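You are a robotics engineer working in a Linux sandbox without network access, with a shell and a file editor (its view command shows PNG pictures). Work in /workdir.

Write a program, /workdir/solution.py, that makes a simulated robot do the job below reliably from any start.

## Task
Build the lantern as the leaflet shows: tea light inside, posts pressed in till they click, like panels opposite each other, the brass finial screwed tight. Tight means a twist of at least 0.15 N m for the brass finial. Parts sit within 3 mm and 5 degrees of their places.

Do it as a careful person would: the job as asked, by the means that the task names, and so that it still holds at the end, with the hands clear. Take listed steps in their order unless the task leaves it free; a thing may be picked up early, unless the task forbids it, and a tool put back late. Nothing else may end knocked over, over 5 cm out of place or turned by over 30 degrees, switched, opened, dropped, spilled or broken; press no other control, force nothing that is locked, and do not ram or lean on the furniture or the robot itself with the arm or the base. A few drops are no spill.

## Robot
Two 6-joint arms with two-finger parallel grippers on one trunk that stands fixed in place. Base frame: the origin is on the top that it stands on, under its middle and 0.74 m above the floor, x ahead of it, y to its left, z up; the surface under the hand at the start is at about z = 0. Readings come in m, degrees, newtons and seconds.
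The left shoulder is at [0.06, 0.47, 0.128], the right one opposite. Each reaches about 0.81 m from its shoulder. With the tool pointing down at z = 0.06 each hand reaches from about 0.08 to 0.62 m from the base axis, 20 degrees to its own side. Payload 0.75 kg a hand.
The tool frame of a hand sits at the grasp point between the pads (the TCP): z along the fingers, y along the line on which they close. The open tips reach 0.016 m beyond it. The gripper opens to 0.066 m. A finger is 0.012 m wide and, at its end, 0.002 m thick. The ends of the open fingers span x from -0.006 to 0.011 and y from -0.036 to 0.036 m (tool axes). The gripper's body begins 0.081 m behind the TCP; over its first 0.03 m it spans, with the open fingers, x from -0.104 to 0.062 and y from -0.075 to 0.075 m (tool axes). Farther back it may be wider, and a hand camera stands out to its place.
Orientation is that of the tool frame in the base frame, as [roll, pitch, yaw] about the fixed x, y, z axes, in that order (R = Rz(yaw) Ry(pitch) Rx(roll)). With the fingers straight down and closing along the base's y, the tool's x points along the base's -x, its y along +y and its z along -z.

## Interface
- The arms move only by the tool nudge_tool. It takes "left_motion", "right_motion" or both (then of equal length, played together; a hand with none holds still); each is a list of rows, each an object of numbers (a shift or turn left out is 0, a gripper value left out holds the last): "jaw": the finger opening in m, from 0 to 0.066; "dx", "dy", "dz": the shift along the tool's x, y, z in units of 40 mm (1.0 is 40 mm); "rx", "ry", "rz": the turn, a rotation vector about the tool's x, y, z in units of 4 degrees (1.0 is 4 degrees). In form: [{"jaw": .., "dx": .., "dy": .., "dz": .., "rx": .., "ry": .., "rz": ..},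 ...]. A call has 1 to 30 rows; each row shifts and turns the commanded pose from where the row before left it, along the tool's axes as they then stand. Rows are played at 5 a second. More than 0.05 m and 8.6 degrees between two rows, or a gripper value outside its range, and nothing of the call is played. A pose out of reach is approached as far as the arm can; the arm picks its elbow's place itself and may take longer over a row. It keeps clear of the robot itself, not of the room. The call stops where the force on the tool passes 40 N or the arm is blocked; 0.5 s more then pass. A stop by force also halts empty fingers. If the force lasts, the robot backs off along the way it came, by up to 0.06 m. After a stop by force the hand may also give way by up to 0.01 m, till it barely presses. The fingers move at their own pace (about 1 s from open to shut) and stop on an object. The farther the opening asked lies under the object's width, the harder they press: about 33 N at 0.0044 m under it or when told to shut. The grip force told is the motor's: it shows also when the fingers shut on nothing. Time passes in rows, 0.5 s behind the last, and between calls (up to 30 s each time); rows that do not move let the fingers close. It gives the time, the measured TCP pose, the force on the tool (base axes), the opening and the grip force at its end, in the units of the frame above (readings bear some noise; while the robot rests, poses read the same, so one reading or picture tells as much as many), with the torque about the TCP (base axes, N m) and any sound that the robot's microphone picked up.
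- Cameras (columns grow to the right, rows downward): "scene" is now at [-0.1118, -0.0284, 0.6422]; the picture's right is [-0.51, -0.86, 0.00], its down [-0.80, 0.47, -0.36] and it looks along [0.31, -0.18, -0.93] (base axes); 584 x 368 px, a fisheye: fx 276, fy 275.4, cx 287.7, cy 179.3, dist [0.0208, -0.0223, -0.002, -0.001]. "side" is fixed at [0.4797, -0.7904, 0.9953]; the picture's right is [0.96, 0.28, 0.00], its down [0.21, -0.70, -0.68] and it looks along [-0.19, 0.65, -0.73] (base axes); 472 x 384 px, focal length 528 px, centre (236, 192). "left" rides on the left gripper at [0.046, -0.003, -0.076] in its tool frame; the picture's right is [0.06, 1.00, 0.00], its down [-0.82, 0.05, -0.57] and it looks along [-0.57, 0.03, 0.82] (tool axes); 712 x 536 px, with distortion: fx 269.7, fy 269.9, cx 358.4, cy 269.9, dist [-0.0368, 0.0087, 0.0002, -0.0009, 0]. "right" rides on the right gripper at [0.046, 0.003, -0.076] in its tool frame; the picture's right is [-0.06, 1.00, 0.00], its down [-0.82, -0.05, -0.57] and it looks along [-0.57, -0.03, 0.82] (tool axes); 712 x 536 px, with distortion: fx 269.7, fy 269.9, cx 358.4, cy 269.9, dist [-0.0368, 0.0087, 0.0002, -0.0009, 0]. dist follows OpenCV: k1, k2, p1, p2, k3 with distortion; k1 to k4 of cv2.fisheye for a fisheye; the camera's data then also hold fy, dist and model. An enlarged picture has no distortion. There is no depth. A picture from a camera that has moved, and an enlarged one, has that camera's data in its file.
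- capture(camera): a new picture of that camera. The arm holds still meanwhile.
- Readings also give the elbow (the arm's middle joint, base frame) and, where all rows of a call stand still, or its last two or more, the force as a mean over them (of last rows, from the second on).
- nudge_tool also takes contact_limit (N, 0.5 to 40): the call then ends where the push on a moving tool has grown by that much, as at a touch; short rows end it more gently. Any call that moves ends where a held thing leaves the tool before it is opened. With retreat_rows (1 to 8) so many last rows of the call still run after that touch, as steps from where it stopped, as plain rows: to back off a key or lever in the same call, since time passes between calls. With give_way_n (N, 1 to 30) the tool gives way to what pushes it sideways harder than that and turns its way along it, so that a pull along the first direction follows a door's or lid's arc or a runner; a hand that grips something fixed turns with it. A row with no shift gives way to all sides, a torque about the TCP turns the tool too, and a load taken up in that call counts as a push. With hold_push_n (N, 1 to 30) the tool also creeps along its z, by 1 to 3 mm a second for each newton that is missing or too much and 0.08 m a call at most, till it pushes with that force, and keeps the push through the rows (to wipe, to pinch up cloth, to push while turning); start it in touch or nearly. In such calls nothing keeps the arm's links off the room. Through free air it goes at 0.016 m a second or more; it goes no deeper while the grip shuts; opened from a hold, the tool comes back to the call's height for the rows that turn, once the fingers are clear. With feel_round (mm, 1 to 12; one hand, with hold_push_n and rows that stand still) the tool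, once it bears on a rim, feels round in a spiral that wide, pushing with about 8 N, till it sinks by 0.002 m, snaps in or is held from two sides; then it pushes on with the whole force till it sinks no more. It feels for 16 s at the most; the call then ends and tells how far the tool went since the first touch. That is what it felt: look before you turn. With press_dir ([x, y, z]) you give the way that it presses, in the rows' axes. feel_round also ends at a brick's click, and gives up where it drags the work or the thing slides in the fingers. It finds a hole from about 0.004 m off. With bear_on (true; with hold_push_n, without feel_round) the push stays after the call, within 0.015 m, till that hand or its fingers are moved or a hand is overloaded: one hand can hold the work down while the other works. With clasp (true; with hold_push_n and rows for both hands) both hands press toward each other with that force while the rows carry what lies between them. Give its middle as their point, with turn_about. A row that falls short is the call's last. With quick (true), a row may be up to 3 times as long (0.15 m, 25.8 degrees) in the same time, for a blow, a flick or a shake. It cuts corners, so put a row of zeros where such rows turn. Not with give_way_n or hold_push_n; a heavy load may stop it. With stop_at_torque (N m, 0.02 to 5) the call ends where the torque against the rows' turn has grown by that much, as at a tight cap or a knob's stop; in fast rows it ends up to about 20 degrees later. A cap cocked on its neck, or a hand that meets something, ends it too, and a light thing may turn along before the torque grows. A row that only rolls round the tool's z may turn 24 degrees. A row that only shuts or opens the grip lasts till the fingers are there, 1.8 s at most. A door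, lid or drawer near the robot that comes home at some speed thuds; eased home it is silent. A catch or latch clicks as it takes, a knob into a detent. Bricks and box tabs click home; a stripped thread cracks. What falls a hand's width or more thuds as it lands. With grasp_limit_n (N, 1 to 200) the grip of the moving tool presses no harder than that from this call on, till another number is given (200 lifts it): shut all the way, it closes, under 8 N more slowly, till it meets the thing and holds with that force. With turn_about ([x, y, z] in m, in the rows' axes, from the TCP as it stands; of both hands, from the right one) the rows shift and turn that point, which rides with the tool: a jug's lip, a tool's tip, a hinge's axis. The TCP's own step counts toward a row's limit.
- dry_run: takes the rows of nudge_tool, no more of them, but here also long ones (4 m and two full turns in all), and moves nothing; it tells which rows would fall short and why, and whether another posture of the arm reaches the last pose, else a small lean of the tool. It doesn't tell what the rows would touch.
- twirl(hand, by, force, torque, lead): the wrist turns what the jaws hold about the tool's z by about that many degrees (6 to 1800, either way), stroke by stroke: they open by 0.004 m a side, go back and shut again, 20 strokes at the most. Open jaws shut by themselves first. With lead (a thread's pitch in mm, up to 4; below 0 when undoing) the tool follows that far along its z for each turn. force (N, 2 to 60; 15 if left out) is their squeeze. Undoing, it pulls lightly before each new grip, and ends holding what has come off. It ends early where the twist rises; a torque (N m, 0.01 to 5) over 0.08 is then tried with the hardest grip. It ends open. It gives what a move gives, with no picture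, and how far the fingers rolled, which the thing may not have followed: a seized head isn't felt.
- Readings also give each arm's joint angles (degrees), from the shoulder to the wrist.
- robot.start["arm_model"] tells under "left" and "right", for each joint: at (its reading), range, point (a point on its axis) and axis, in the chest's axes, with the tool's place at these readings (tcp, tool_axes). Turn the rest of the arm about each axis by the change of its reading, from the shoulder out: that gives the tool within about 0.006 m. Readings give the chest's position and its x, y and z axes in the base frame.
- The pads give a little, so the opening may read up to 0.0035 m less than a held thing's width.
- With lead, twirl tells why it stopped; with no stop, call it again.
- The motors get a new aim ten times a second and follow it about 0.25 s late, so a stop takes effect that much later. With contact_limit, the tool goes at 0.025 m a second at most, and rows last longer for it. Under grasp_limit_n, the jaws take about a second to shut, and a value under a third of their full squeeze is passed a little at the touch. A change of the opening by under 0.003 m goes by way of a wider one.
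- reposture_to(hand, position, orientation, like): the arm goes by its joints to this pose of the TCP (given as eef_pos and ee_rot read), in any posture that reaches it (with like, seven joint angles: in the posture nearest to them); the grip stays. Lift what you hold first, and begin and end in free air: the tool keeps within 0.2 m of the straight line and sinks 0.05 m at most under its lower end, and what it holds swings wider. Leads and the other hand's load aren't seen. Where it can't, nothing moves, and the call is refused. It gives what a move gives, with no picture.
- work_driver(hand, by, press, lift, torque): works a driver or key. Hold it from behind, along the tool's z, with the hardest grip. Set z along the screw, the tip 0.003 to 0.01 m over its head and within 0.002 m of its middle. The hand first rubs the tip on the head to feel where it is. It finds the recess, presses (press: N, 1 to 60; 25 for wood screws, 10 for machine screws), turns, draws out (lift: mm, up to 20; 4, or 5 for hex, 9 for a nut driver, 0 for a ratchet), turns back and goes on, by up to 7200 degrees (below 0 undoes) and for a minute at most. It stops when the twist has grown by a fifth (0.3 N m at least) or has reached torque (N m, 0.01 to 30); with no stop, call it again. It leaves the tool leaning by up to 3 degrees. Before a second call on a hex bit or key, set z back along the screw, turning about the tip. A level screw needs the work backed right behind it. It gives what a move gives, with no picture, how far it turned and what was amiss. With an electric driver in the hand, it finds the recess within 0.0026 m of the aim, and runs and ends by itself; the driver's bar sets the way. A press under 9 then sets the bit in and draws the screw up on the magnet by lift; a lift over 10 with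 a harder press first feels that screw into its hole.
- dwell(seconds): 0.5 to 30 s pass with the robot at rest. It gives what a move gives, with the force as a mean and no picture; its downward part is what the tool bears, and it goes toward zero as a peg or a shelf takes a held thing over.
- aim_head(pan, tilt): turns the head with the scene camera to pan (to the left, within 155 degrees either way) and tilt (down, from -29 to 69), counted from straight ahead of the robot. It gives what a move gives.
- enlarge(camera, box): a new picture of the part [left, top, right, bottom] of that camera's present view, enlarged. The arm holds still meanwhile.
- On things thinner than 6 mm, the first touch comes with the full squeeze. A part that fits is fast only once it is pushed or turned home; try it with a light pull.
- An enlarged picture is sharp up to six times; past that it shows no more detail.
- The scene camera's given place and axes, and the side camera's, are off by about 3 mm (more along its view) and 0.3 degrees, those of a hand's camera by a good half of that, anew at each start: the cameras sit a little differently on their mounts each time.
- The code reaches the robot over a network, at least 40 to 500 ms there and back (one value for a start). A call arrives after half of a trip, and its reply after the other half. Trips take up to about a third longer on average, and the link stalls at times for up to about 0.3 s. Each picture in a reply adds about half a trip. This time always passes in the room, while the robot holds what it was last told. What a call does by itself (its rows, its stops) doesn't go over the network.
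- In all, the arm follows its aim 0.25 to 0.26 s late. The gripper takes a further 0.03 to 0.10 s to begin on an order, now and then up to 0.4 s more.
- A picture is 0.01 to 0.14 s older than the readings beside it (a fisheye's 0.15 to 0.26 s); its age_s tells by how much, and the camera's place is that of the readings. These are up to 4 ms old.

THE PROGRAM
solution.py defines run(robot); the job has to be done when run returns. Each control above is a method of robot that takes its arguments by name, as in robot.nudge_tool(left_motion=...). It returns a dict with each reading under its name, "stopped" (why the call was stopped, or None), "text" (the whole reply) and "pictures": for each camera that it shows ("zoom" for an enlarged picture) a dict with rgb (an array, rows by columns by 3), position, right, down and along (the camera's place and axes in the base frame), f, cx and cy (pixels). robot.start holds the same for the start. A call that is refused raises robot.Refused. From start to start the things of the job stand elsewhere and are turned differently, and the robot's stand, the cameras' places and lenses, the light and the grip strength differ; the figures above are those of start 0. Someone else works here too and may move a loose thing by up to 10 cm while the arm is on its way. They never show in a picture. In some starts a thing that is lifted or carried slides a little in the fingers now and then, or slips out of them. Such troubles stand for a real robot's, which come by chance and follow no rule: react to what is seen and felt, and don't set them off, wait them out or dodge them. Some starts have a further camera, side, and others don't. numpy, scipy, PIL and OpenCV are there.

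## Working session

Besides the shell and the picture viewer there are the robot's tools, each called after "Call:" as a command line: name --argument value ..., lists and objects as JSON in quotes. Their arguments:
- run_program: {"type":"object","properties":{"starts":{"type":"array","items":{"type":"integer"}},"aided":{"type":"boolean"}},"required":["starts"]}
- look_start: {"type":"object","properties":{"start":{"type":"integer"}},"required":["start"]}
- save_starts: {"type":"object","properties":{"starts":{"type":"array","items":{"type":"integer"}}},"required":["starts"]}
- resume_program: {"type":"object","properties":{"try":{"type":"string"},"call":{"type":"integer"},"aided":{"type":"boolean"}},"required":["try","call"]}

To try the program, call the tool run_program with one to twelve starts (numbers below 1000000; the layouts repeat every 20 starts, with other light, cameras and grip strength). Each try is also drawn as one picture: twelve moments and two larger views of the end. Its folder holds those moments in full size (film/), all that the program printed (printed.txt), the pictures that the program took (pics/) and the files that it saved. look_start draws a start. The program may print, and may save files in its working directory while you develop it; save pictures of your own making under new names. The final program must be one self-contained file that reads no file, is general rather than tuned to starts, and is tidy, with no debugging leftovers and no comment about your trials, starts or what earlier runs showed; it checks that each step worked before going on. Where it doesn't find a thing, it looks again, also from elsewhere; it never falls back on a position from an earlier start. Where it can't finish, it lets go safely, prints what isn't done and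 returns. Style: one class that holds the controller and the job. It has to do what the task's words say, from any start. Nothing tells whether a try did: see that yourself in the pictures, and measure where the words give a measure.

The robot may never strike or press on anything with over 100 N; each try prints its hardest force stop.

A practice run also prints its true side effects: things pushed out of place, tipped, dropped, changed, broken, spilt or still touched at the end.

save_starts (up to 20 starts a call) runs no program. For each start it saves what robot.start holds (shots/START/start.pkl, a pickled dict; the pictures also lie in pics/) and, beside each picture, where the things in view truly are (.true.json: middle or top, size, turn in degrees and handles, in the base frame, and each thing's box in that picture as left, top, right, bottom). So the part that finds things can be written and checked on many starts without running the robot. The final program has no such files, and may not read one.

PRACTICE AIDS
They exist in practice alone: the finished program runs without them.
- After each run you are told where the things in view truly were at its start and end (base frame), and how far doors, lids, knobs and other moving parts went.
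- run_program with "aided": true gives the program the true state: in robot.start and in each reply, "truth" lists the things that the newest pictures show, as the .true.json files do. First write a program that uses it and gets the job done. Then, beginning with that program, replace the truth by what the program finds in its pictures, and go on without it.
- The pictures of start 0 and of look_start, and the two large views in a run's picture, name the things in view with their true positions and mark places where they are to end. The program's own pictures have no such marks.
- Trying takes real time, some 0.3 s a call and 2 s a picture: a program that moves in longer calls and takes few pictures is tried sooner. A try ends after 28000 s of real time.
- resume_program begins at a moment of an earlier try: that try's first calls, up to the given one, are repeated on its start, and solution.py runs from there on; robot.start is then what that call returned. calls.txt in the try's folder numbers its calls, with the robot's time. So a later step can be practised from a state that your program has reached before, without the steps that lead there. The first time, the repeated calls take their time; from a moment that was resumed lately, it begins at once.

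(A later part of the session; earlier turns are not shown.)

```bash
cd /workdir; wc -c src/*.py; cat src/a_geom.py
```

```text
 15328 src/a_geom.py
 16932 src/b_vision.py
 18239 src/c_arm.py
 12156 src/d_look.py
  8054 src/e_plan.py
 31935 src/f_job.py
102644 total
"""Builds the art deco lantern of the leaflet with two arms.

All places are kept in the board's frame: its origin lies on the table under the middle of the
lantern, its axes run along the grid that is printed on the mat.  That grid tells where each camera
truly is, and so also how the arms' readings err.  Parts are found by fitting the edges of their
known shapes to the pictures.  Lengths are in metres and angles in degrees, unless said otherwise.
"""
from collections import Counter
from types import SimpleNamespace

import cv2
import numpy as np
from scipy.spatial.transform import Rotation

MM = 0.001
DEG = np.pi / 180
UP = np.array([0.0, 0.0, 1.0])
HANDS = ("left", "right")
CORNERS = ((1, -1), (-1, -1), (1, 1), (-1, 1))


# ---------------------------------------------------------------------------- poses

def pose(at=(0, 0, 0), turn=(0, 0, 0)):
    """The pose with this origin, turned by this rotation vector."""
    result = np.eye(4)
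    result[:3, :3] = cv2.Rodrigues(np.array(turn, float) * DEG)[0]
    result[:3, 3] = at
    return result


def inverse(frame):
    result = np.eye(4)
    result[:3, :3] = frame[:3, :3].T
    result[:3, 3] = -frame[:3, 3] @ frame[:3, :3]
    return result


def carry(frame, points):
    """Points given in a frame, in the axes in which the frame is given."""
    return np.asarray(points) @ frame[:3, :3].T + frame[:3, 3]


def gap(start, end):
    """Shift and turn (radians) from one pose to another, along the outer axes."""
    turn = Rotation.from_matrix(end[:3, :3] @ start[:3, :3].T).as_rotvec()
    return np.r_[end[:3, 3] - start[:3, 3], turn]


def moved(frame, step):
    """The pose after a step as gap() gives it."""
    result = pose(turn=np.asarray(step[3:]) / DEG) @ frame
    result[:3, 3] = frame[:3, 3] + step[:3]
    return result


def raised(frame, height):
    return pose(UP * height) @ frame


def turned(frame, turns):
    """The frame turned about its own z in so many even steps."""
    return [frame @ pose(turn=(0, 0, yaw)) for yaw in np.arange(turns) * 360 / turns]


def yaw_of(frame):
    return np.arctan2(frame[1, 0] - frame[0, 1], frame[0, 0] + frame[1, 1]) / DEG


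def lean_of(frame):
    return np.arccos(np.clip(frame[2, 2], -1, 1)) / DEG


def unit(vectors):
    return vectors / (np.linalg.norm(vectors, axis=-1, keepdims=True) + 1e-12)


# ---------------------------------------------------------------------------- shapes, drawn in mm

def ring(z, width, sides=4, at=(0, 0), depth=None):
    angles = (np.arange(sides) + 0.5) * 2 * np.pi / sides
    radius = 0.5 / np.cos(np.pi / sides)
    return np.c_[at[0] + width * radius * np.cos(angles),
                 at[1] + (depth or width) * radius * np.sin(angles), np.full(sides, z)] * MM


def loft(low, high):
    """The convex solid between two rings.  Its edges hold both ends and both faces' normals."""
    def ahead(points):
        return np.roll(points, -1, 0)
    sides = unit(np.cross(ahead(low) - low, high - low))
    top = np.tile(unit(np.cross(high[1] - high[0], high[2] - high[1])), (len(low), 1))
    normals = np.r_[sides, top[:1], -top[:1]]
    corners = np.r_[low, high]
    edges = np.r_[np.stack([low, ahead(low), sides, -top], 1), np.stack([high, ahead(high), sides, top], 1),
                  np.stack([low, high, sides, np.roll(sides, 1, 0)], 1)]
    return SimpleNamespace(corners=corners, edges=edges,
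                           planes=np.c_[normals, -(corners @ normals.T).max(0)])


def prism(low, high, width, sides=4, at=(0, 0), top=None):
    return loft(ring(low, width, sides, at), ring(high, top or width, sides, at))


def lathe(sides, *profile):
    """Solids stacked along a profile of heights and widths; where two meet flush, they share one edge."""
    solids = [prism(low, high, width, sides, top=top) for (low, width), (high, top) in zip(profile, profile[1:]) if high > low]
    for below, above in list(zip(solids, solids[1:]))[::-1]:
        if np.allclose(below.corners[sides:], above.corners[:sides]):
            below.edges[sides:2 * sides, 3] = above.edges[:sides, 2]
            above.edges = above.edges[sides:]
    return solids


def block(xs, ys, zs):
    return loft(*[ring(z, xs[1] - xs[0], 4, (np.mean(xs), np.mean(ys)), ys[1] - ys[0]) for z in zs])


def marks(points, normal=UP, closed=True):
    """Lines that show on a face, such as the rim of a hole."""
    normals = np.tile(normal, (len(points), 1))
    return np.stack([points, np.roll(points, -1, 0), normals, normals], 1)[:None if closed else -1]


def along_edges(edges, spacing):
    """Evenly spread points on edges, and the edge of each."""
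    counts = np.maximum(np.linalg.norm(edges[:, 1] - edges[:, 0], axis=1) / spacing, 1).astype(int)
    shares = np.concatenate([(np.arange(count) + 0.5) / count for count in counts])
    edges = np.repeat(edges, counts, 0)
    return edges[:, 0] + shares[:, None] * (edges[:, 1] - edges[:, 0]), edges


def shape(solids, lines=(), spacing=2, colour=None, lies=(), **facts):
    """A thing made of convex solids: points on its edges and in its body for the cameras, and a skin for clearances."""
    outline = np.concatenate([solid.edges for solid in solids])
    points, edges = along_edges(np.concatenate([outline, *lines]), spacing * MM)
    corners = np.concatenate([solid.corners for solid in solids])
    skin = np.r_[corners, along_edges(outline, 0.011)[0]]
    skin = skin[np.unique(np.round(skin / 0.004), axis=0, return_index=True)[1]]
    main = solids[0].corners
    body = np.random.default_rng(0).dirichlet(np.full(len(main), 2 / len(main)), 30) @ main
    return SimpleNamespace(solids=solids, points=points, tangents=unit(edges[:, 1] - edges[:, 0]), faces=edges[:, 2:],
                           corners=corners, skin=skin, body=np.r_[body, 2 * main.mean(0) - body], middle=main.mean(0),
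                           colour=colour, lies=lies, **facts)


def joined(form, other, seat):
    """A shape with another one fixed to it."""
    added = dict(points=carry(seat, other.points), corners=carry(seat, other.corners), skin=carry(seat, other.skin),
                 tangents=other.tangents @ seat[:3, :3].T, faces=other.faces @ seat[:3, :3].T)
    return SimpleNamespace(**{**vars(form), "solids": form.solids + placed(other.solids, seat),
                              **{key: np.concatenate([getattr(form, key), more]) for key, more in added.items()}})


def placed(solids, frame):
    back = inverse(frame)
    return [SimpleNamespace(corners=carry(frame, solid.corners), planes=solid.planes @ back) for solid in solids]


def distances(points, solids):
    """How far each point lies outside each solid (below zero inside it)."""
    planes = np.concatenate([solid.planes for solid in solids])
    starts = np.cumsum([0] + [len(solid.planes) for solid in solids[:-1]])
    return np.maximum.reduceat(points @ planes[:, :3].T + planes[:, 3], starts, 1)


def in_sight(points, eye, solids):
    """Which points no solid hides from the eye."""
    result, ways = np.ones(len(points), bool), unit(points - eye)
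    for solid in solids:
        middle = solid.corners.mean(0)
        size, far = np.linalg.norm(solid.corners - middle, axis=1).max(), np.linalg.norm(middle - eye)
        chosen = np.flatnonzero(result & (far <= size or ways @ (middle - eye) > np.sqrt(far ** 2 - size ** 2)))
        if len(chosen):
            here = solid.planes[:, :3] @ points[chosen].T + solid.planes[:, 3:] + 0.15 * MM
            slope = solid.planes[:, :3] @ eye[:, None] + solid.planes[:, 3:] - here
            cross = -here / np.where(abs(slope) < 1e-9, 1e-9, slope)
            result[chosen] = (cross * (slope < 0)).max(0).clip(0) >= np.where(slope < 0, 1, cross).min(0).clip(None, 1)
    return result


def groove_lines():
    lines = []
    for yaw in (0, 90, 180, 270):
        side = pose(turn=(0, 0, yaw))
        lines += [marks(carry(side, np.array([[8, y, 10], [8, y, 116]]) * MM), side[:3, 0], False) for y in (-2, 2)]
    return lines


def short_edges(solid):
    """The edges across a slab, many times over: seen edge-on, they alone tell how it is turned in its plane."""
    return [solid.edges[np.linalg.norm(solid.edges[:, 1] - solid.edges[:, 0], axis=1) < 5 * MM]] * 9


def finger(opening, side):
    """The two solids of one finger in the tool's frame."""
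    inner = opening / MM / 2
    rings = [ring(z, width, 4, (x, side * (inner + near + thick / 2)), thick) for z, width, x, near, thick in
             ((-80, 60, 0, 6, 24), (-35, 41, 0, 3, 22), (16, 12, 2, 0, 3))]
    return [loft(rings[0], rings[1]), loft(rings[1], rings[2])]


# ---------------------------------------------------------------------------- the kit and the robot

MAT = 9 * MM
PITCH = np.array([0.00998, 0.01])
GRID_START = np.array([0.0001, 0.005])
SOCKET = 48
SOCKETS = [(x * SOCKET, y * SOCKET) for x, y in CORNERS]

LOW_TILTS = (15, 30, 0, 42, -15, -30, 7, 22, 36, -7, -22)

# width: between the fingers; turns: how many ways round it looks the same; grips: the fingers' tilt and the height of
# their tips on it (mm), best first; lift: how far it is raised from where it stands; rims: how high above its seat it
# may catch on something on the way down; probes: how far it is taken past each to feel whether it is caught; stray: by
# how much (mm) the search for its way in widens along each axis; foot: how far a corner of its foot and of its socket lie from the middle along
# each axis, and how far from that corner the leaning foot rests on the rim (mm); leans: to be tried, about each axis
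SLAB = block((-43.5, 43.5), (-1.5, 1.5), (0, 104))
PANEL = shape([SLAB], short_edges(SLAB), 3, width=0.003, turns=2,
              grips=[(10, 58), (20, 70), (0, 48), (30, 78), (-10, 58), (40, 84), (-20, 70), (50, 86), (-30, 78), (-42, 84)],
              lift=0.032, rims=[0.114, 0.106], probes=[0.004, 0.009], stray=(0.7, 0.25))
SHAPES = {
    "base": shape([prism(0, 11.7, 135.6), prism(11.7, 22.2, 124)],
                  [marks(ring(22.2, 40.2, 24))] + [marks(ring(22.2, 16.8, 4, at)) for at in SOCKETS], 3, "black", turns=4),
    "tea light": shape([prism(0, 23.8, 37.7, 24), prism(23.8, 40, 9, 8, top=3)], [marks(ring(23.8, 30, 24))], 2, "white",
                       width=0.038, turns=24, lies=(90, 140), grips=[(tilt, 15) for tilt in LOW_TILTS], lift=0.02, rims=[0.010],
                       foot=(13.3, 14.2, 36), leans=(5, 3.5)),
    "post": shape([prism(0, 116, 16), prism(116, 121, 6.2, 12), prism(121, 124, 6.2, 12, top=2.5)], groove_lines(), 3, "black",
                  width=0.016, turns=4, lies=(90,), grips=[(tilt, height) for height in (48, 66) for tilt in (30, 20, 40, 8, -15, -30)],
                  lift=0.032, rims=[0.010], foot=(8, 8.4, 13.8), leans=(8, 5.5, 3)),
    "tree panel": PANEL,
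    "sunburst panel": PANEL,
    "roof": shape([prism(0, 8.1, 124), prism(8.1, 22, 55.6), prism(22, 45, 7.7), prism(45, 57, 5.8, 12)],
                  [marks(ring(8.1, 7.5, 12, at)) for at in SOCKETS], 3, "black",
                  width=0.056, turns=4, grips=[(tilt, 11) for tilt in LOW_TILTS], lift=0.02, rims=[0.008],
                  probes=[0.007], stray=(0.4, 0.4)),
    "copper step": shape([prism(0, 12, 41.7)], [marks(ring(12, 9))], 2, "copper", width=0.042, turns=4,
                         grips=[(tilt, 3) for tilt in LOW_TILTS], lift=0.02, rims=[0.035, 0.023]),
    "black step": shape([prism(0, 12, 27.8)], [marks(ring(12, 9))], 1.5, "black", width=0.028, turns=4,
                        grips=[(tilt, 3) for tilt in LOW_TILTS], lift=0.02, rims=[0.023, 0.011]),
    "finial": shape(lathe(12, (0, 23), (14, 23), (16, 14.8), (20.5, 14.8), (22, 8.5), (27, 8.5), (36, 1.2)), (), 1.5, "brass",
                    width=0.023, turns=24, lies=(116, 90),
                    grips=[(tilt, 3) for tilt in sorted(LOW_TILTS, key=abs)], lift=0.02, rims=[0.011],
                    probes=[0.004], stray=(0.25, 0.25)),
}

# The leaflet's steps, each with the seat of its part in the frame of the base
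STEPS = [(kind, pose(np.array(at) * MM, (0, 0, yaw))) for kind, at, yaw in (
    ("tea light", (0, 0, 12), 0), *[("post", (x, y, 12), 0) for x, y in SOCKETS],
    ("tree panel", (0, SOCKET, 22), 0), ("tree panel", (0, -SOCKET, 22), 0),
    ("sunburst panel", (SOCKET, 0, 22), 90), ("sunburst panel", (-SOCKET, 0, 22), 90),
    ("roof", (0, 0, 128), 0), ("copper step", (0, 0, 150), 0), ("black step", (0, 0, 162), 0), ("finial", (0, 0, 174), 0))]

BOARD = block((-100, 200), (-295, 295), (0, 9))
BOARD_SIDES = block((-100, 200), (-295, 295), (-900, 900))
HOLDER = block((-72, 27), (149, 246), (9, 29))
RACK = block((-72, 114), (-259, -151), (9, 29))
TABLE = block((-900, 900), (-900, 900), (-50, 0))
LEAFLET = loft(ring(0, 215, 4, (318, 8), 450), ring(270, 110, 4, (370, 8), 450))
TRAYS = [block((3, 265), sorted((side * 317, side * 520)), (0, 55)) for side in (1, -1)]
SHIRTS = [loft(ring(55, 220, 4, (135, y), 170), ring(125, 110, 4, (135, y), 80)) for y in (420, -420)]
WALLS = [block((-900, 900), (655, 700), (0, 900)), block((450, 500), (-900, 900), (0, 900))]
SURROUNDINGS = [LEAFLET] + TRAYS + SHIRTS + WALLS

PAD = np.array([0.001, 0.0, 0.009])
LENS = block((40, 61), (-9, 9), (-90, -70))
PALM = [block((-32, 31), (-76, 76), (-104, -80)), block((-33, 28), (-26, 26), (-215, -104)),
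        block((-104, -33), (-28, 28), (-136, -92))]
FINGER_SKIN = np.minimum(shape(finger(0, 1)).skin, [1, 1, 0.014])
PALM_SKIN = shape(PALM + [LENS]).skin
MAST = [prism(0, 52, 98, 12), prism(52, 80, 84, 8), prism(80, 135, 64, 8), loft(ring(135, 64, 8), ring(420, 64, 8, (-105, 0)))]
PEDESTAL = [prism(0, 170, 204, 8), block((-230, 0), (-75, 75), (0, 90))]

LYING = 45

POST_HOLES = [pose((x * MM, y * MM, MAT)) for x in (5, -50) for y in (225, 170)]
PANEL_SLOTS = [pose((x * MM, -0.205, MAT), (0, 0, 90)) for x in (-57, -5, 47, 99)]
LOOSE = ("roof", "tea light", "copper step", "black step", "finial")
VANTAGES = ((-90, 0, 0, 0.15, 0.22), (-20, -15, 0.08, 0.17, 0.21), (-110, 25, 0.03, 0.12, 0.19),
            (-60, -15, 0.1, 0.08, 0.19), (-45, 0, 0.06, 0.1, 0.2), (-75, -15, 0.12, 0.12, 0.18))
LOOKOUTS = np.array([(0.16, -0.22, 0), (0.02, -0.28, 0), (0, 0.28, 0), (0.14, 0.2, 0), (0.14, 0, 0), (0, 0.11, 0), (0, -0.11, 0),
                     (-0.14, 0.22, 0), (-0.14, -0.22, 0), (-0.12, 0, 0)])


def level_grid(half_x, half_y, cell, height):
    return np.stack(np.meshgrid(np.arange(-half_x, half_x, cell), np.arange(-half_y, half_y, cell), [height],
                                indexing="ij"), -1)[:, :, 0]


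def floor_at(points, floors=(BOARD,)):
    """The height of the table, or of the highest of some level solids on it, under points."""
    flat, heights = np.reshape(points, (-1, 3)) * [1, 1, 0], [0]
    for solid in floors:
        top = solid.corners[:, 2].max()
        heights = np.maximum(heights, top * (distances(flat + UP * (top - 0.003), [solid])[:, 0] < 0))
    return heights.reshape(np.shape(points)[:-1])


def resting(form, spot, yaw, lean, spin=0, floors=(BOARD,)):
    """The pose of a shape that leans toward a bearing, with its body over a spot and its lowest point on the floor."""
    frame = pose(turn=(0, 0, yaw)) @ pose(turn=(0, lean, 0)) @ pose(turn=(0, 0, spin))
    frame[:2, 3] = (spot - carry(frame, form.middle))[:2]
    points = carry(frame, form.points)
    frame[2, 3] = (floor_at(points, floors) - points[:, 2]).max()
    return frame
```

```bash
cd /workdir; cat src/b_vision.py
```

```text
# ---------------------------------------------------------------------------- pictures

def lens_pose(picture):
    result = pose(picture["position"])
    axes = np.array([picture["right"], picture["down"], picture["along"]]).T
    result[:3, :3] = Rotation.from_matrix(axes).as_matrix()
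    return result


def raw_pixels(picture, local):
    """Where points in the camera's frame lie in its plain, distorted picture."""
    side = np.linalg.norm(local[:, :2], axis=1, keepdims=True) + 1e-9
    angle = np.arctan2(side, local[:, 2:])
    first, second = picture.get("dist", (0, 0))[:2]
    radius = angle if picture.get("model") == "fisheye" else np.tan(np.minimum(angle, 1.1))
    radius = radius * (1 + first * radius ** 2 + second * radius ** 4)
    return local[:, :2] / side * radius * picture["f"] + [picture["cx"], picture["cy"]]


def pixels(view, points):
    local = (points - view.lens[:3, 3]) @ view.lens[:3, :3]
    return local[..., :2] / np.maximum(local[..., 2:], 1e-3) * view.f + view.centre


def rays(view, spots):
    flat = (spots - view.centre) / view.f
    return unit(np.concatenate([flat, np.ones_like(flat[..., :1])], -1))


def on_plane(lens, directions, height=MAT):
    """Where rays of the camera meet a level plane, and after what length."""
    directions = directions @ lens[:3, :3].T
    lengths = (height - lens[2, 3]) / np.minimum(directions[..., 2], -1e-3)
    return lens[:3, 3] + directions * lengths[..., None], lengths


def sample(image, spots):
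    spots = spots.astype(np.float32)
    return cv2.remap(image, spots[..., 0], spots[..., 1], cv2.INTER_LINEAR, borderMode=cv2.BORDER_REPLICATE)


def within(view, spots, margin=3):
    return ((spots > margin) & (spots < np.array(view.rgb.shape[1::-1]) - 1 - margin)).all(-1)


def disc(size):
    return cv2.getStructuringElement(cv2.MORPH_ELLIPSE, (int(size) | 1,) * 2)


def bare_mat(points, eye, margin=0.0):
    """Which points of the mat's plane are mat that the board's own fittings leave in sight."""
    def inside(where, solid, extra):
        low, high = solid.corners.min(0)[:2], solid.corners.max(0)[:2]
        return ((where[..., :2] > low - extra) & (where[..., :2] < high + extra)).all(-1)
    bare = inside(points, BOARD, -margin)
    for solid in (SHAPES["base"].solids[0], HOLDER, RACK):
        for share in (0, 0.018 / (eye[2] - MAT)):
            bare &= ~inside(points + (eye - points) * share, solid, margin)
    return bare


def grid_lines(view):
    """Rays to points on the mat's bright lines, which way each line runs, their weights, and rays to the mat."""
    height, width = view.rgb.shape[:2]
    logs = np.log(view.rgb.astype(np.float32) + 8)
    coarse = rays(view, np.stack(np.meshgrid(np.arange(2, width, 4), np.arange(2, height, 4)), -1))
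    ground, lengths = on_plane(view.lens, coarse)
    smooth = cv2.GaussianBlur(logs, (0, 0), 1.5)
    green, light = smooth[..., 1] - smooth[..., 0], smooth[..., 1]
    likely = bare_mat(ground, view.lens[:3, 3], 0.005) & (light[2::4, 2::4] > np.log(60))
    if likely.sum() < 50:
        return None
    level = np.percentile(green[2::4, 2::4][likely], 70)
    usual = np.median(light[2::4, 2::4][likely & (green[2::4, 2::4] > level - 0.03)])
    blur = max(1.0, view.f * 0.01 / np.median(lengths[likely]) / 14)
    mat = ((green > level - 0.06) & (light > usual - 0.5)).astype(np.uint8)
    mat = cv2.morphologyEx(mat, cv2.MORPH_CLOSE, disc(3 * blur))
    row, column = np.nonzero(cv2.erode(mat, disc(6 * blur)))
    grey = cv2.GaussianBlur(logs.mean(-1), (0, 0), blur)
    gx, gy, xx, yy, xy = [cv2.Sobel(grey, cv2.CV_32F, a, b)[row, column] / scale
                          for a, b, scale in ((1, 0, 8), (0, 1, 8), (2, 0, 4), (0, 2, 4), (1, 1, 4))]
    spread = np.hypot((xx - yy) / 2, xy)
    bend = (xx + yy) / 2 - spread
    angle = 0.5 * np.arctan2(-2 * xy, yy - xx)
    across = np.c_[np.cos(angle), np.sin(angle)]
    offset = across * (-(gx * across[:, 0] + gy * across[:, 1]) / np.minimum(bend, -1e-9))[:, None]
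    crest = np.flatnonzero((bend * blur ** 2 < -0.006) & (abs(offset).max(1) < 0.55) & (spread > -0.3 * bend))
    if len(crest) < 200:
        return None
    crest = np.random.default_rng(0).permutation(crest)[:6000]
    spots = np.c_[column, row][crest] + offset[crest]
    directions = rays(view, spots)
    planes = unit(np.cross(directions, rays(view, spots + across[crest, ::-1] * [-1, 1]))) @ view.lens[:3, :3].T
    square = abs(planes[:, :2]).min(1) < 0.22
    weights = np.minimum(bend[crest] / np.median(bend[crest]), 2.0)
    plain = cv2.erode(mat, disc(3))[2::4, 2::4] > 0
    return SimpleNamespace(rays=directions[square], axes=abs(planes[square, :2]).argmax(1), weights=weights[square],
                           blur=blur, mat=coarse[plain], colour=np.median(smooth[2::4, 2::4][plain], 0))


def off_grid(values, axes):
    return (values - GRID_START[axes] + PITCH[axes] / 2) % PITCH[axes] - PITCH[axes] / 2


def grow_grid(view, lines, patch, middle):
    """Fits the camera's pose to a patch of grid lines and then, as it gets surer, to all of them."""
    each, axes = np.arange(len(lines.axes)), lines.axes
    ground = on_plane(view.lens, lines.rays)[0]
    warps = np.stack(np.meshgrid(*[np.arange(-0.16, 0.161, 0.02)] * 2), -1).reshape(-1, 2)
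    goal = np.zeros(len(axes))
    for axis in (0, 1):
        chosen = patch & (axes == axis)
        spans = (warps + np.eye(2)[axis]) @ (ground[chosen] - middle)[:, :2].T
        waves = np.exp(2j * np.pi * spans / PITCH[axis]) @ lines.weights[chosen]
        best = abs(waves).argmax()
        start = middle[axis] - off_grid(middle[axis] + np.angle(waves[best]) / 2 / np.pi * PITCH[axis], axis)
        goal[chosen] = start + spans[best]
    patch = patch & (abs(off_grid(goal, axes)) < 0.002)
    goal -= off_grid(goal, axes)
    lens, prior = view.lens, np.diag([0.02 ** -2] * 3 + [0.07 ** -2] * 3)
    certainty = prior
    for turn in range(14):
        ground, lengths = on_plane(lens, lines.rays)
        reach = ground - lens[:3, 3]
        pull = np.eye(3)[axes]
        pull[:, 2] = -reach[each, axes] / np.minimum(reach[:, 2], -0.005)
        slopes = np.c_[pull, np.cross(reach, pull)]
        noise = np.linalg.norm(pull, axis=1) * lengths / view.f * lines.blur
        if turn < 3:
            errors = ground[each, axes] - goal
            weights = patch / (1 + (errors / 0.003) ** 2)
        else:
            errors = off_grid(ground[each, axes], axes)
            doubt = (slopes @ np.linalg.inv(certainty) * slopes).sum(1)
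            weights = (doubt < MM ** 2) / (1 + errors ** 2 / ((0.6 * noise) ** 2 + doubt)) ** 2
        weights = weights * lines.weights / noise ** 2
        certainty = slopes.T @ (slopes * weights[:, None]) + prior
        lens = moved(lens, -np.linalg.solve(certainty, slopes.T @ (weights * errors) + prior @ gap(view.lens, lens)))
    return lens, np.linalg.inv(certainty), np.mean(abs(errors) < np.minimum(0.8 * noise, MM))


def locate(view, squares=0):
    """The camera's true pose and its covariance, from the mat's grid, and the mat's colour as it sees it.

    The pose in view.lens must be right to half a square, or to so many squares more; then the mat's outline decides.
    """
    lines = grid_lines(view)
    if lines is None or len(lines.axes) < 150:
        return None
    ground, lengths = on_plane(view.lens, lines.rays)
    seeds = ground[::max(1, len(ground) // 60)]
    near = np.linalg.norm(ground - seeds[:, None], axis=2) < 0.025
    merits = np.minimum(*[near @ (lines.weights * (lines.axes == axis) * lengths) for axis in (0, 1)])
    for _ in range(4):
        best = merits.argmax()
        lens, covariance, agreeing = grow_grid(view, lines, near[best], seeds[best])
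        if agreeing > 0.7:
            break
        merits = merits * (np.linalg.norm(seeds - seeds[best], axis=1) > 0.03)
    else:
        return None
    if squares:
        mat = on_plane(lens, lines.mat[::max(1, len(lines.mat) // 3000)])[0]
        steps = range(-squares, squares + 1)
        shifts = np.array([(x * PITCH[0], y * PITCH[1], 0) for x in steps for y in steps])
        lens[:3, 3] += shifts[np.argmax([bare_mat(mat + shift, lens[:3, 3] + shift).sum() for shift in shifts])]
    return SimpleNamespace(lens=lens, covariance=covariance, colour=lines.colour)


def edge_image(view):
    """The picture without the grid's thin lines, in tones whose steps weigh alike in light and shade."""
    line = view.f * 0.0011 / max(view.lens[2, 3] * 1.2, 0.1) + 2.5
    tones = cv2.GaussianBlur(np.sqrt(view.rgb.astype(np.float32) + 4), (0, 0), 0.7)
    return cv2.morphologyEx(tones, cv2.MORPH_OPEN, disc(line))


def colour_masks(view, mat):
    """Where the picture has each of the kit's colours, judged against the mat's."""
    logs = np.log(cv2.GaussianBlur(view.rgb.astype(np.float32), (0, 0), 1) + 8) - mat
    light, red, yellow = logs.mean(-1), logs[..., 0] - logs[..., 1], logs[..., 1] - logs[..., 2]
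    masks = {"white": (light > -0.45) & (abs(red - 0.125) < 0.055) & (abs(yellow - 0.015) < 0.06),
             "black": (light < -0.55) & (abs(red - 0.19) < 0.15) & (yellow < 0.35),
             "copper": (red > 0.45) & (yellow < 1.15 * red),
             "brass": (yellow > 0.33) & (yellow > 1.4 * red)}
    return {colour: mask.astype(np.float32) for colour, mask in masks.items()}


def shown(view, points):
    """Which of some points the picture shows."""
    result = within(view, pixels(view, points))
    result[result] = in_sight(points[result], view.lens[:3, 3], view.screens)
    return result


def share_of(colour, points, views):
    """How many of the points that the pictures show have a colour, as a share; a half if too few are shown."""
    hits = np.concatenate([sample(view.colours[colour], pixels(view, points)[None])[0, shown(view, points)] for view in views])
    return hits.mean() if len(hits) >= 12 else 0.5


def likely_places(form, views, floors):
    """Spots, bearings and leans at which the shape would cover a patch of its colour, the likeliest first."""
    shapes = [(yaw, 0) for yaw in np.arange(0, 360 / form.turns, 15)]
    shapes += [(yaw, lean) for lean in form.lies for yaw in range(0, 360, 15)]
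    cells = level_grid(0.28, 0.42, 0.004, 0.0)
    cells[..., 2] = floor_at(cells, floors) + min(0.55 * form.solids[0].corners[:, 2].max(), 0.014)
    votes, counts = np.zeros(cells.shape[:2]), 0.3
    for view in views:
        clear = cv2.erode(shown(view, cells).astype(np.float32), disc(3))
        votes, counts = votes + clear * (sample(view.colours[form.colour], pixels(view, cells)) - 0.4), counts + clear
    scores = []
    for yaw, lean in shapes:
        frame, fine = resting(form, np.zeros(3), yaw, lean), np.zeros((220, 220), np.uint8)
        for solid in form.solids:
            cv2.fillConvexPoly(fine, cv2.convexHull(np.int32(carry(frame, solid.corners)[:, 1::-1] / MM + 110.5)), 1)
        around = cv2.dilate(fine, disc(25)) - cv2.dilate(fine, disc(9))
        inside, around = [cv2.resize(16.0 * mask / mask.sum(), (55, 55), interpolation=cv2.INTER_AREA) for mask in (fine, around)]
        scores.append(cv2.filter2D(votes / counts, -1, inside) - cv2.filter2D(votes.clip(0) / counts, -1, around))
    scores, places = np.array(scores), []
    while len(places) < 3 and scores.max() > 0.08:
        spot = cells[np.unravel_index(scores.argmax(), scores.shape)[1:]]
        near = np.linalg.norm((cells - spot)[..., :2], axis=-1) < 0.02 + np.ptp(form.corners, axis=0).max() / 2
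        best = scores[:, near].max(1)
        upright = sum(lean == 0 for _, lean in shapes)
        order = [*np.argsort(-best[:upright])[:2], *upright + np.argsort(-best[upright:])[:6]]
        places.append([(cells[near][scores[each, near].argmax()], *shapes[each]) for each in order])
        scores[:, near] = 0
    return places


def edges_near(view, form, frame, spread):
    """For each edge point of a shape in sight: the picture's steps across it, and how the pose moves it."""
    eye = view.lens[:3, 3]
    local_eye = carry(inverse(frame), eye)
    facing = np.einsum("nkj,nj->nk", form.faces, unit(local_eye - form.points))
    crease = (form.faces[:, 0] * form.faces[:, 1]).sum(1)
    drawn = (facing.max(1) > 0) & ((facing.min(1) < 0) | (crease < 0.6) | (crease > 0.9999))
    points = carry(frame, form.points)
    chosen = np.flatnonzero(drawn & within(view, pixels(view, points)))
    chosen = chosen[in_sight(form.points[chosen], local_eye, form.solids)]
    chosen = chosen[in_sight(points[chosen], eye, view.screens)]
    if len(chosen) < 8:
        return None
    points, outline = points[chosen], facing[chosen].min(1) < 0
    spots = pixels(view, points)
    along = unit(pixels(view, points + form.tangents[chosen] @ frame[:3, :3].T * 1e-4) - spots)
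    across = along[:, ::-1] * [1, -1]
    pull = np.stack([((pixels(view, points + 1e-5 * axis) - spots) * across).sum(1) / 1e-5 for axis in np.eye(3)], 1)
    slopes = np.c_[pull, np.cross(points - frame[:3, 3], pull)]
    reach = int(np.clip(3 * np.linalg.norm(slopes @ spread, axis=1).max(), 5, 70))
    offsets = np.arange(-reach - 2, reach + 3)
    line = spots[:, None] + offsets[:, None] * across[:, None]
    profile = sum(sample(view.tones, line + shift * along[:, None]) for shift in (-2, 0, 2)) / 3
    steps = np.sqrt(((profile[:, 2:] - profile[:, :-2]) ** 2).mean(2))
    before, here, after = steps[:, :-2], steps[:, 1:-1], steps[:, 2:]
    places = offsets[2:-2] + (before - after) / np.minimum(2 * (before + after - 2 * here), -1e-6)
    strengths = np.where(outline[:, None], here / (here + 1.5), 0.4 * here / (here + 0.4))
    outward = np.sign((pull * (form.faces[chosen].sum(1) @ frame[:3, :3].T)).sum(1))
    brighter = (profile[:, 3:-1] - profile[:, 1:-3]).sum(2) * outward[:, None] > 0
    if form.colour == "black":
        strengths = np.where(brighter | ~outline[:, None], strengths, np.minimum(strengths, 0.25))
    strengths = strengths * ((here >= before) & (here > after))
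    best = np.argsort(-strengths / (1 + (offsets[2:-2] / reach) ** 2), 1)[:, :4]
    return slopes, np.take_along_axis(places, best, 1).clip(-99, 99), np.take_along_axis(strengths, best, 1)


def fit(form, guess, spread, views):
    """The pose near the guess at which the shape's edges lie on the pictures' edges.

    The columns of spread are the likely errors of the guess.  A random search that narrows down comes first and
    least squares end it.  The result holds the pose, how well the edges match (0 to 1) and the covariance.
    """
    random = np.random.default_rng(0)
    mean, root = np.zeros(6), np.eye(6)
    for stage in range(5):
        frame, start = moved(guess, spread @ mean), mean
        found = [edges_near(view, form, frame, spread @ root) for view in views]
        found = [each for each in found if each]
        if not found:
            return SimpleNamespace(pose=guess, match=0.0, points=0, covariance=spread @ spread.T)
        slopes, places, strengths = [np.concatenate(column) for column in zip(*found)]
        slopes = slopes @ spread
        if stage < 3:
            some = random.permutation(len(slopes))[:300]
            for _ in range(3):
                trials = mean + random.standard_normal((300, 6)) @ root.T
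                slack = 1.0 + 0.4 * np.linalg.norm(slopes[some] @ root, axis=1)
                misses = (((trials - start) @ slopes[some].T)[..., None] - places[some]) / slack[:, None]
                scores = (strengths[some] / (1 + misses ** 2)).max(2).mean(1) - 0.002 * (trials ** 2).sum(1)
                best = trials[np.argsort(-scores)[:20]]
                mean = best.mean(0)
                root = np.linalg.cholesky(0.85 * np.cov(best.T) + 0.15 * root @ root.T)
            continue
        for _ in range(4):
            misses = places - (slopes @ (mean - start))[:, None]
            votes = strengths / (1 + (misses / 1.2) ** 2) ** 2
            nearest = votes.argmax(1)[:, None]
            weights = np.take_along_axis(votes * strengths, nearest, 1)[:, 0]
            certainty = slopes.T @ (slopes * weights[:, None]) * 0.5 + np.eye(6)
            pull = 0.5 * slopes.T @ (weights * np.take_along_axis(misses, nearest, 1)[:, 0]) - mean
            mean = mean + np.linalg.solve(certainty, pull)
        root = np.linalg.cholesky(np.linalg.inv(certainty))
    return SimpleNamespace(pose=moved(guess, spread @ mean), points=len(slopes),
                           match=(strengths / (1 + (misses / 1.5) ** 2)).max(1).mean(),
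                           covariance=spread @ root @ root.T @ spread.T)


def doubt(shifts, turns, axes=np.eye(4), about=(0, 0, 0)):
    """A spread for fit(): errors in mm and degrees along some axes, turning about a point beside the origin."""
    spread = np.zeros((6, 6))
    spread[:3, :3] = axes[:3, :3] * np.array(shifts) * MM
    spread[3:, 3:] = axes[:3, :3] * np.array(turns) * DEG
    spread[:3, 3:] = np.cross(about, spread[3:, 3:].T).T
    return spread
```

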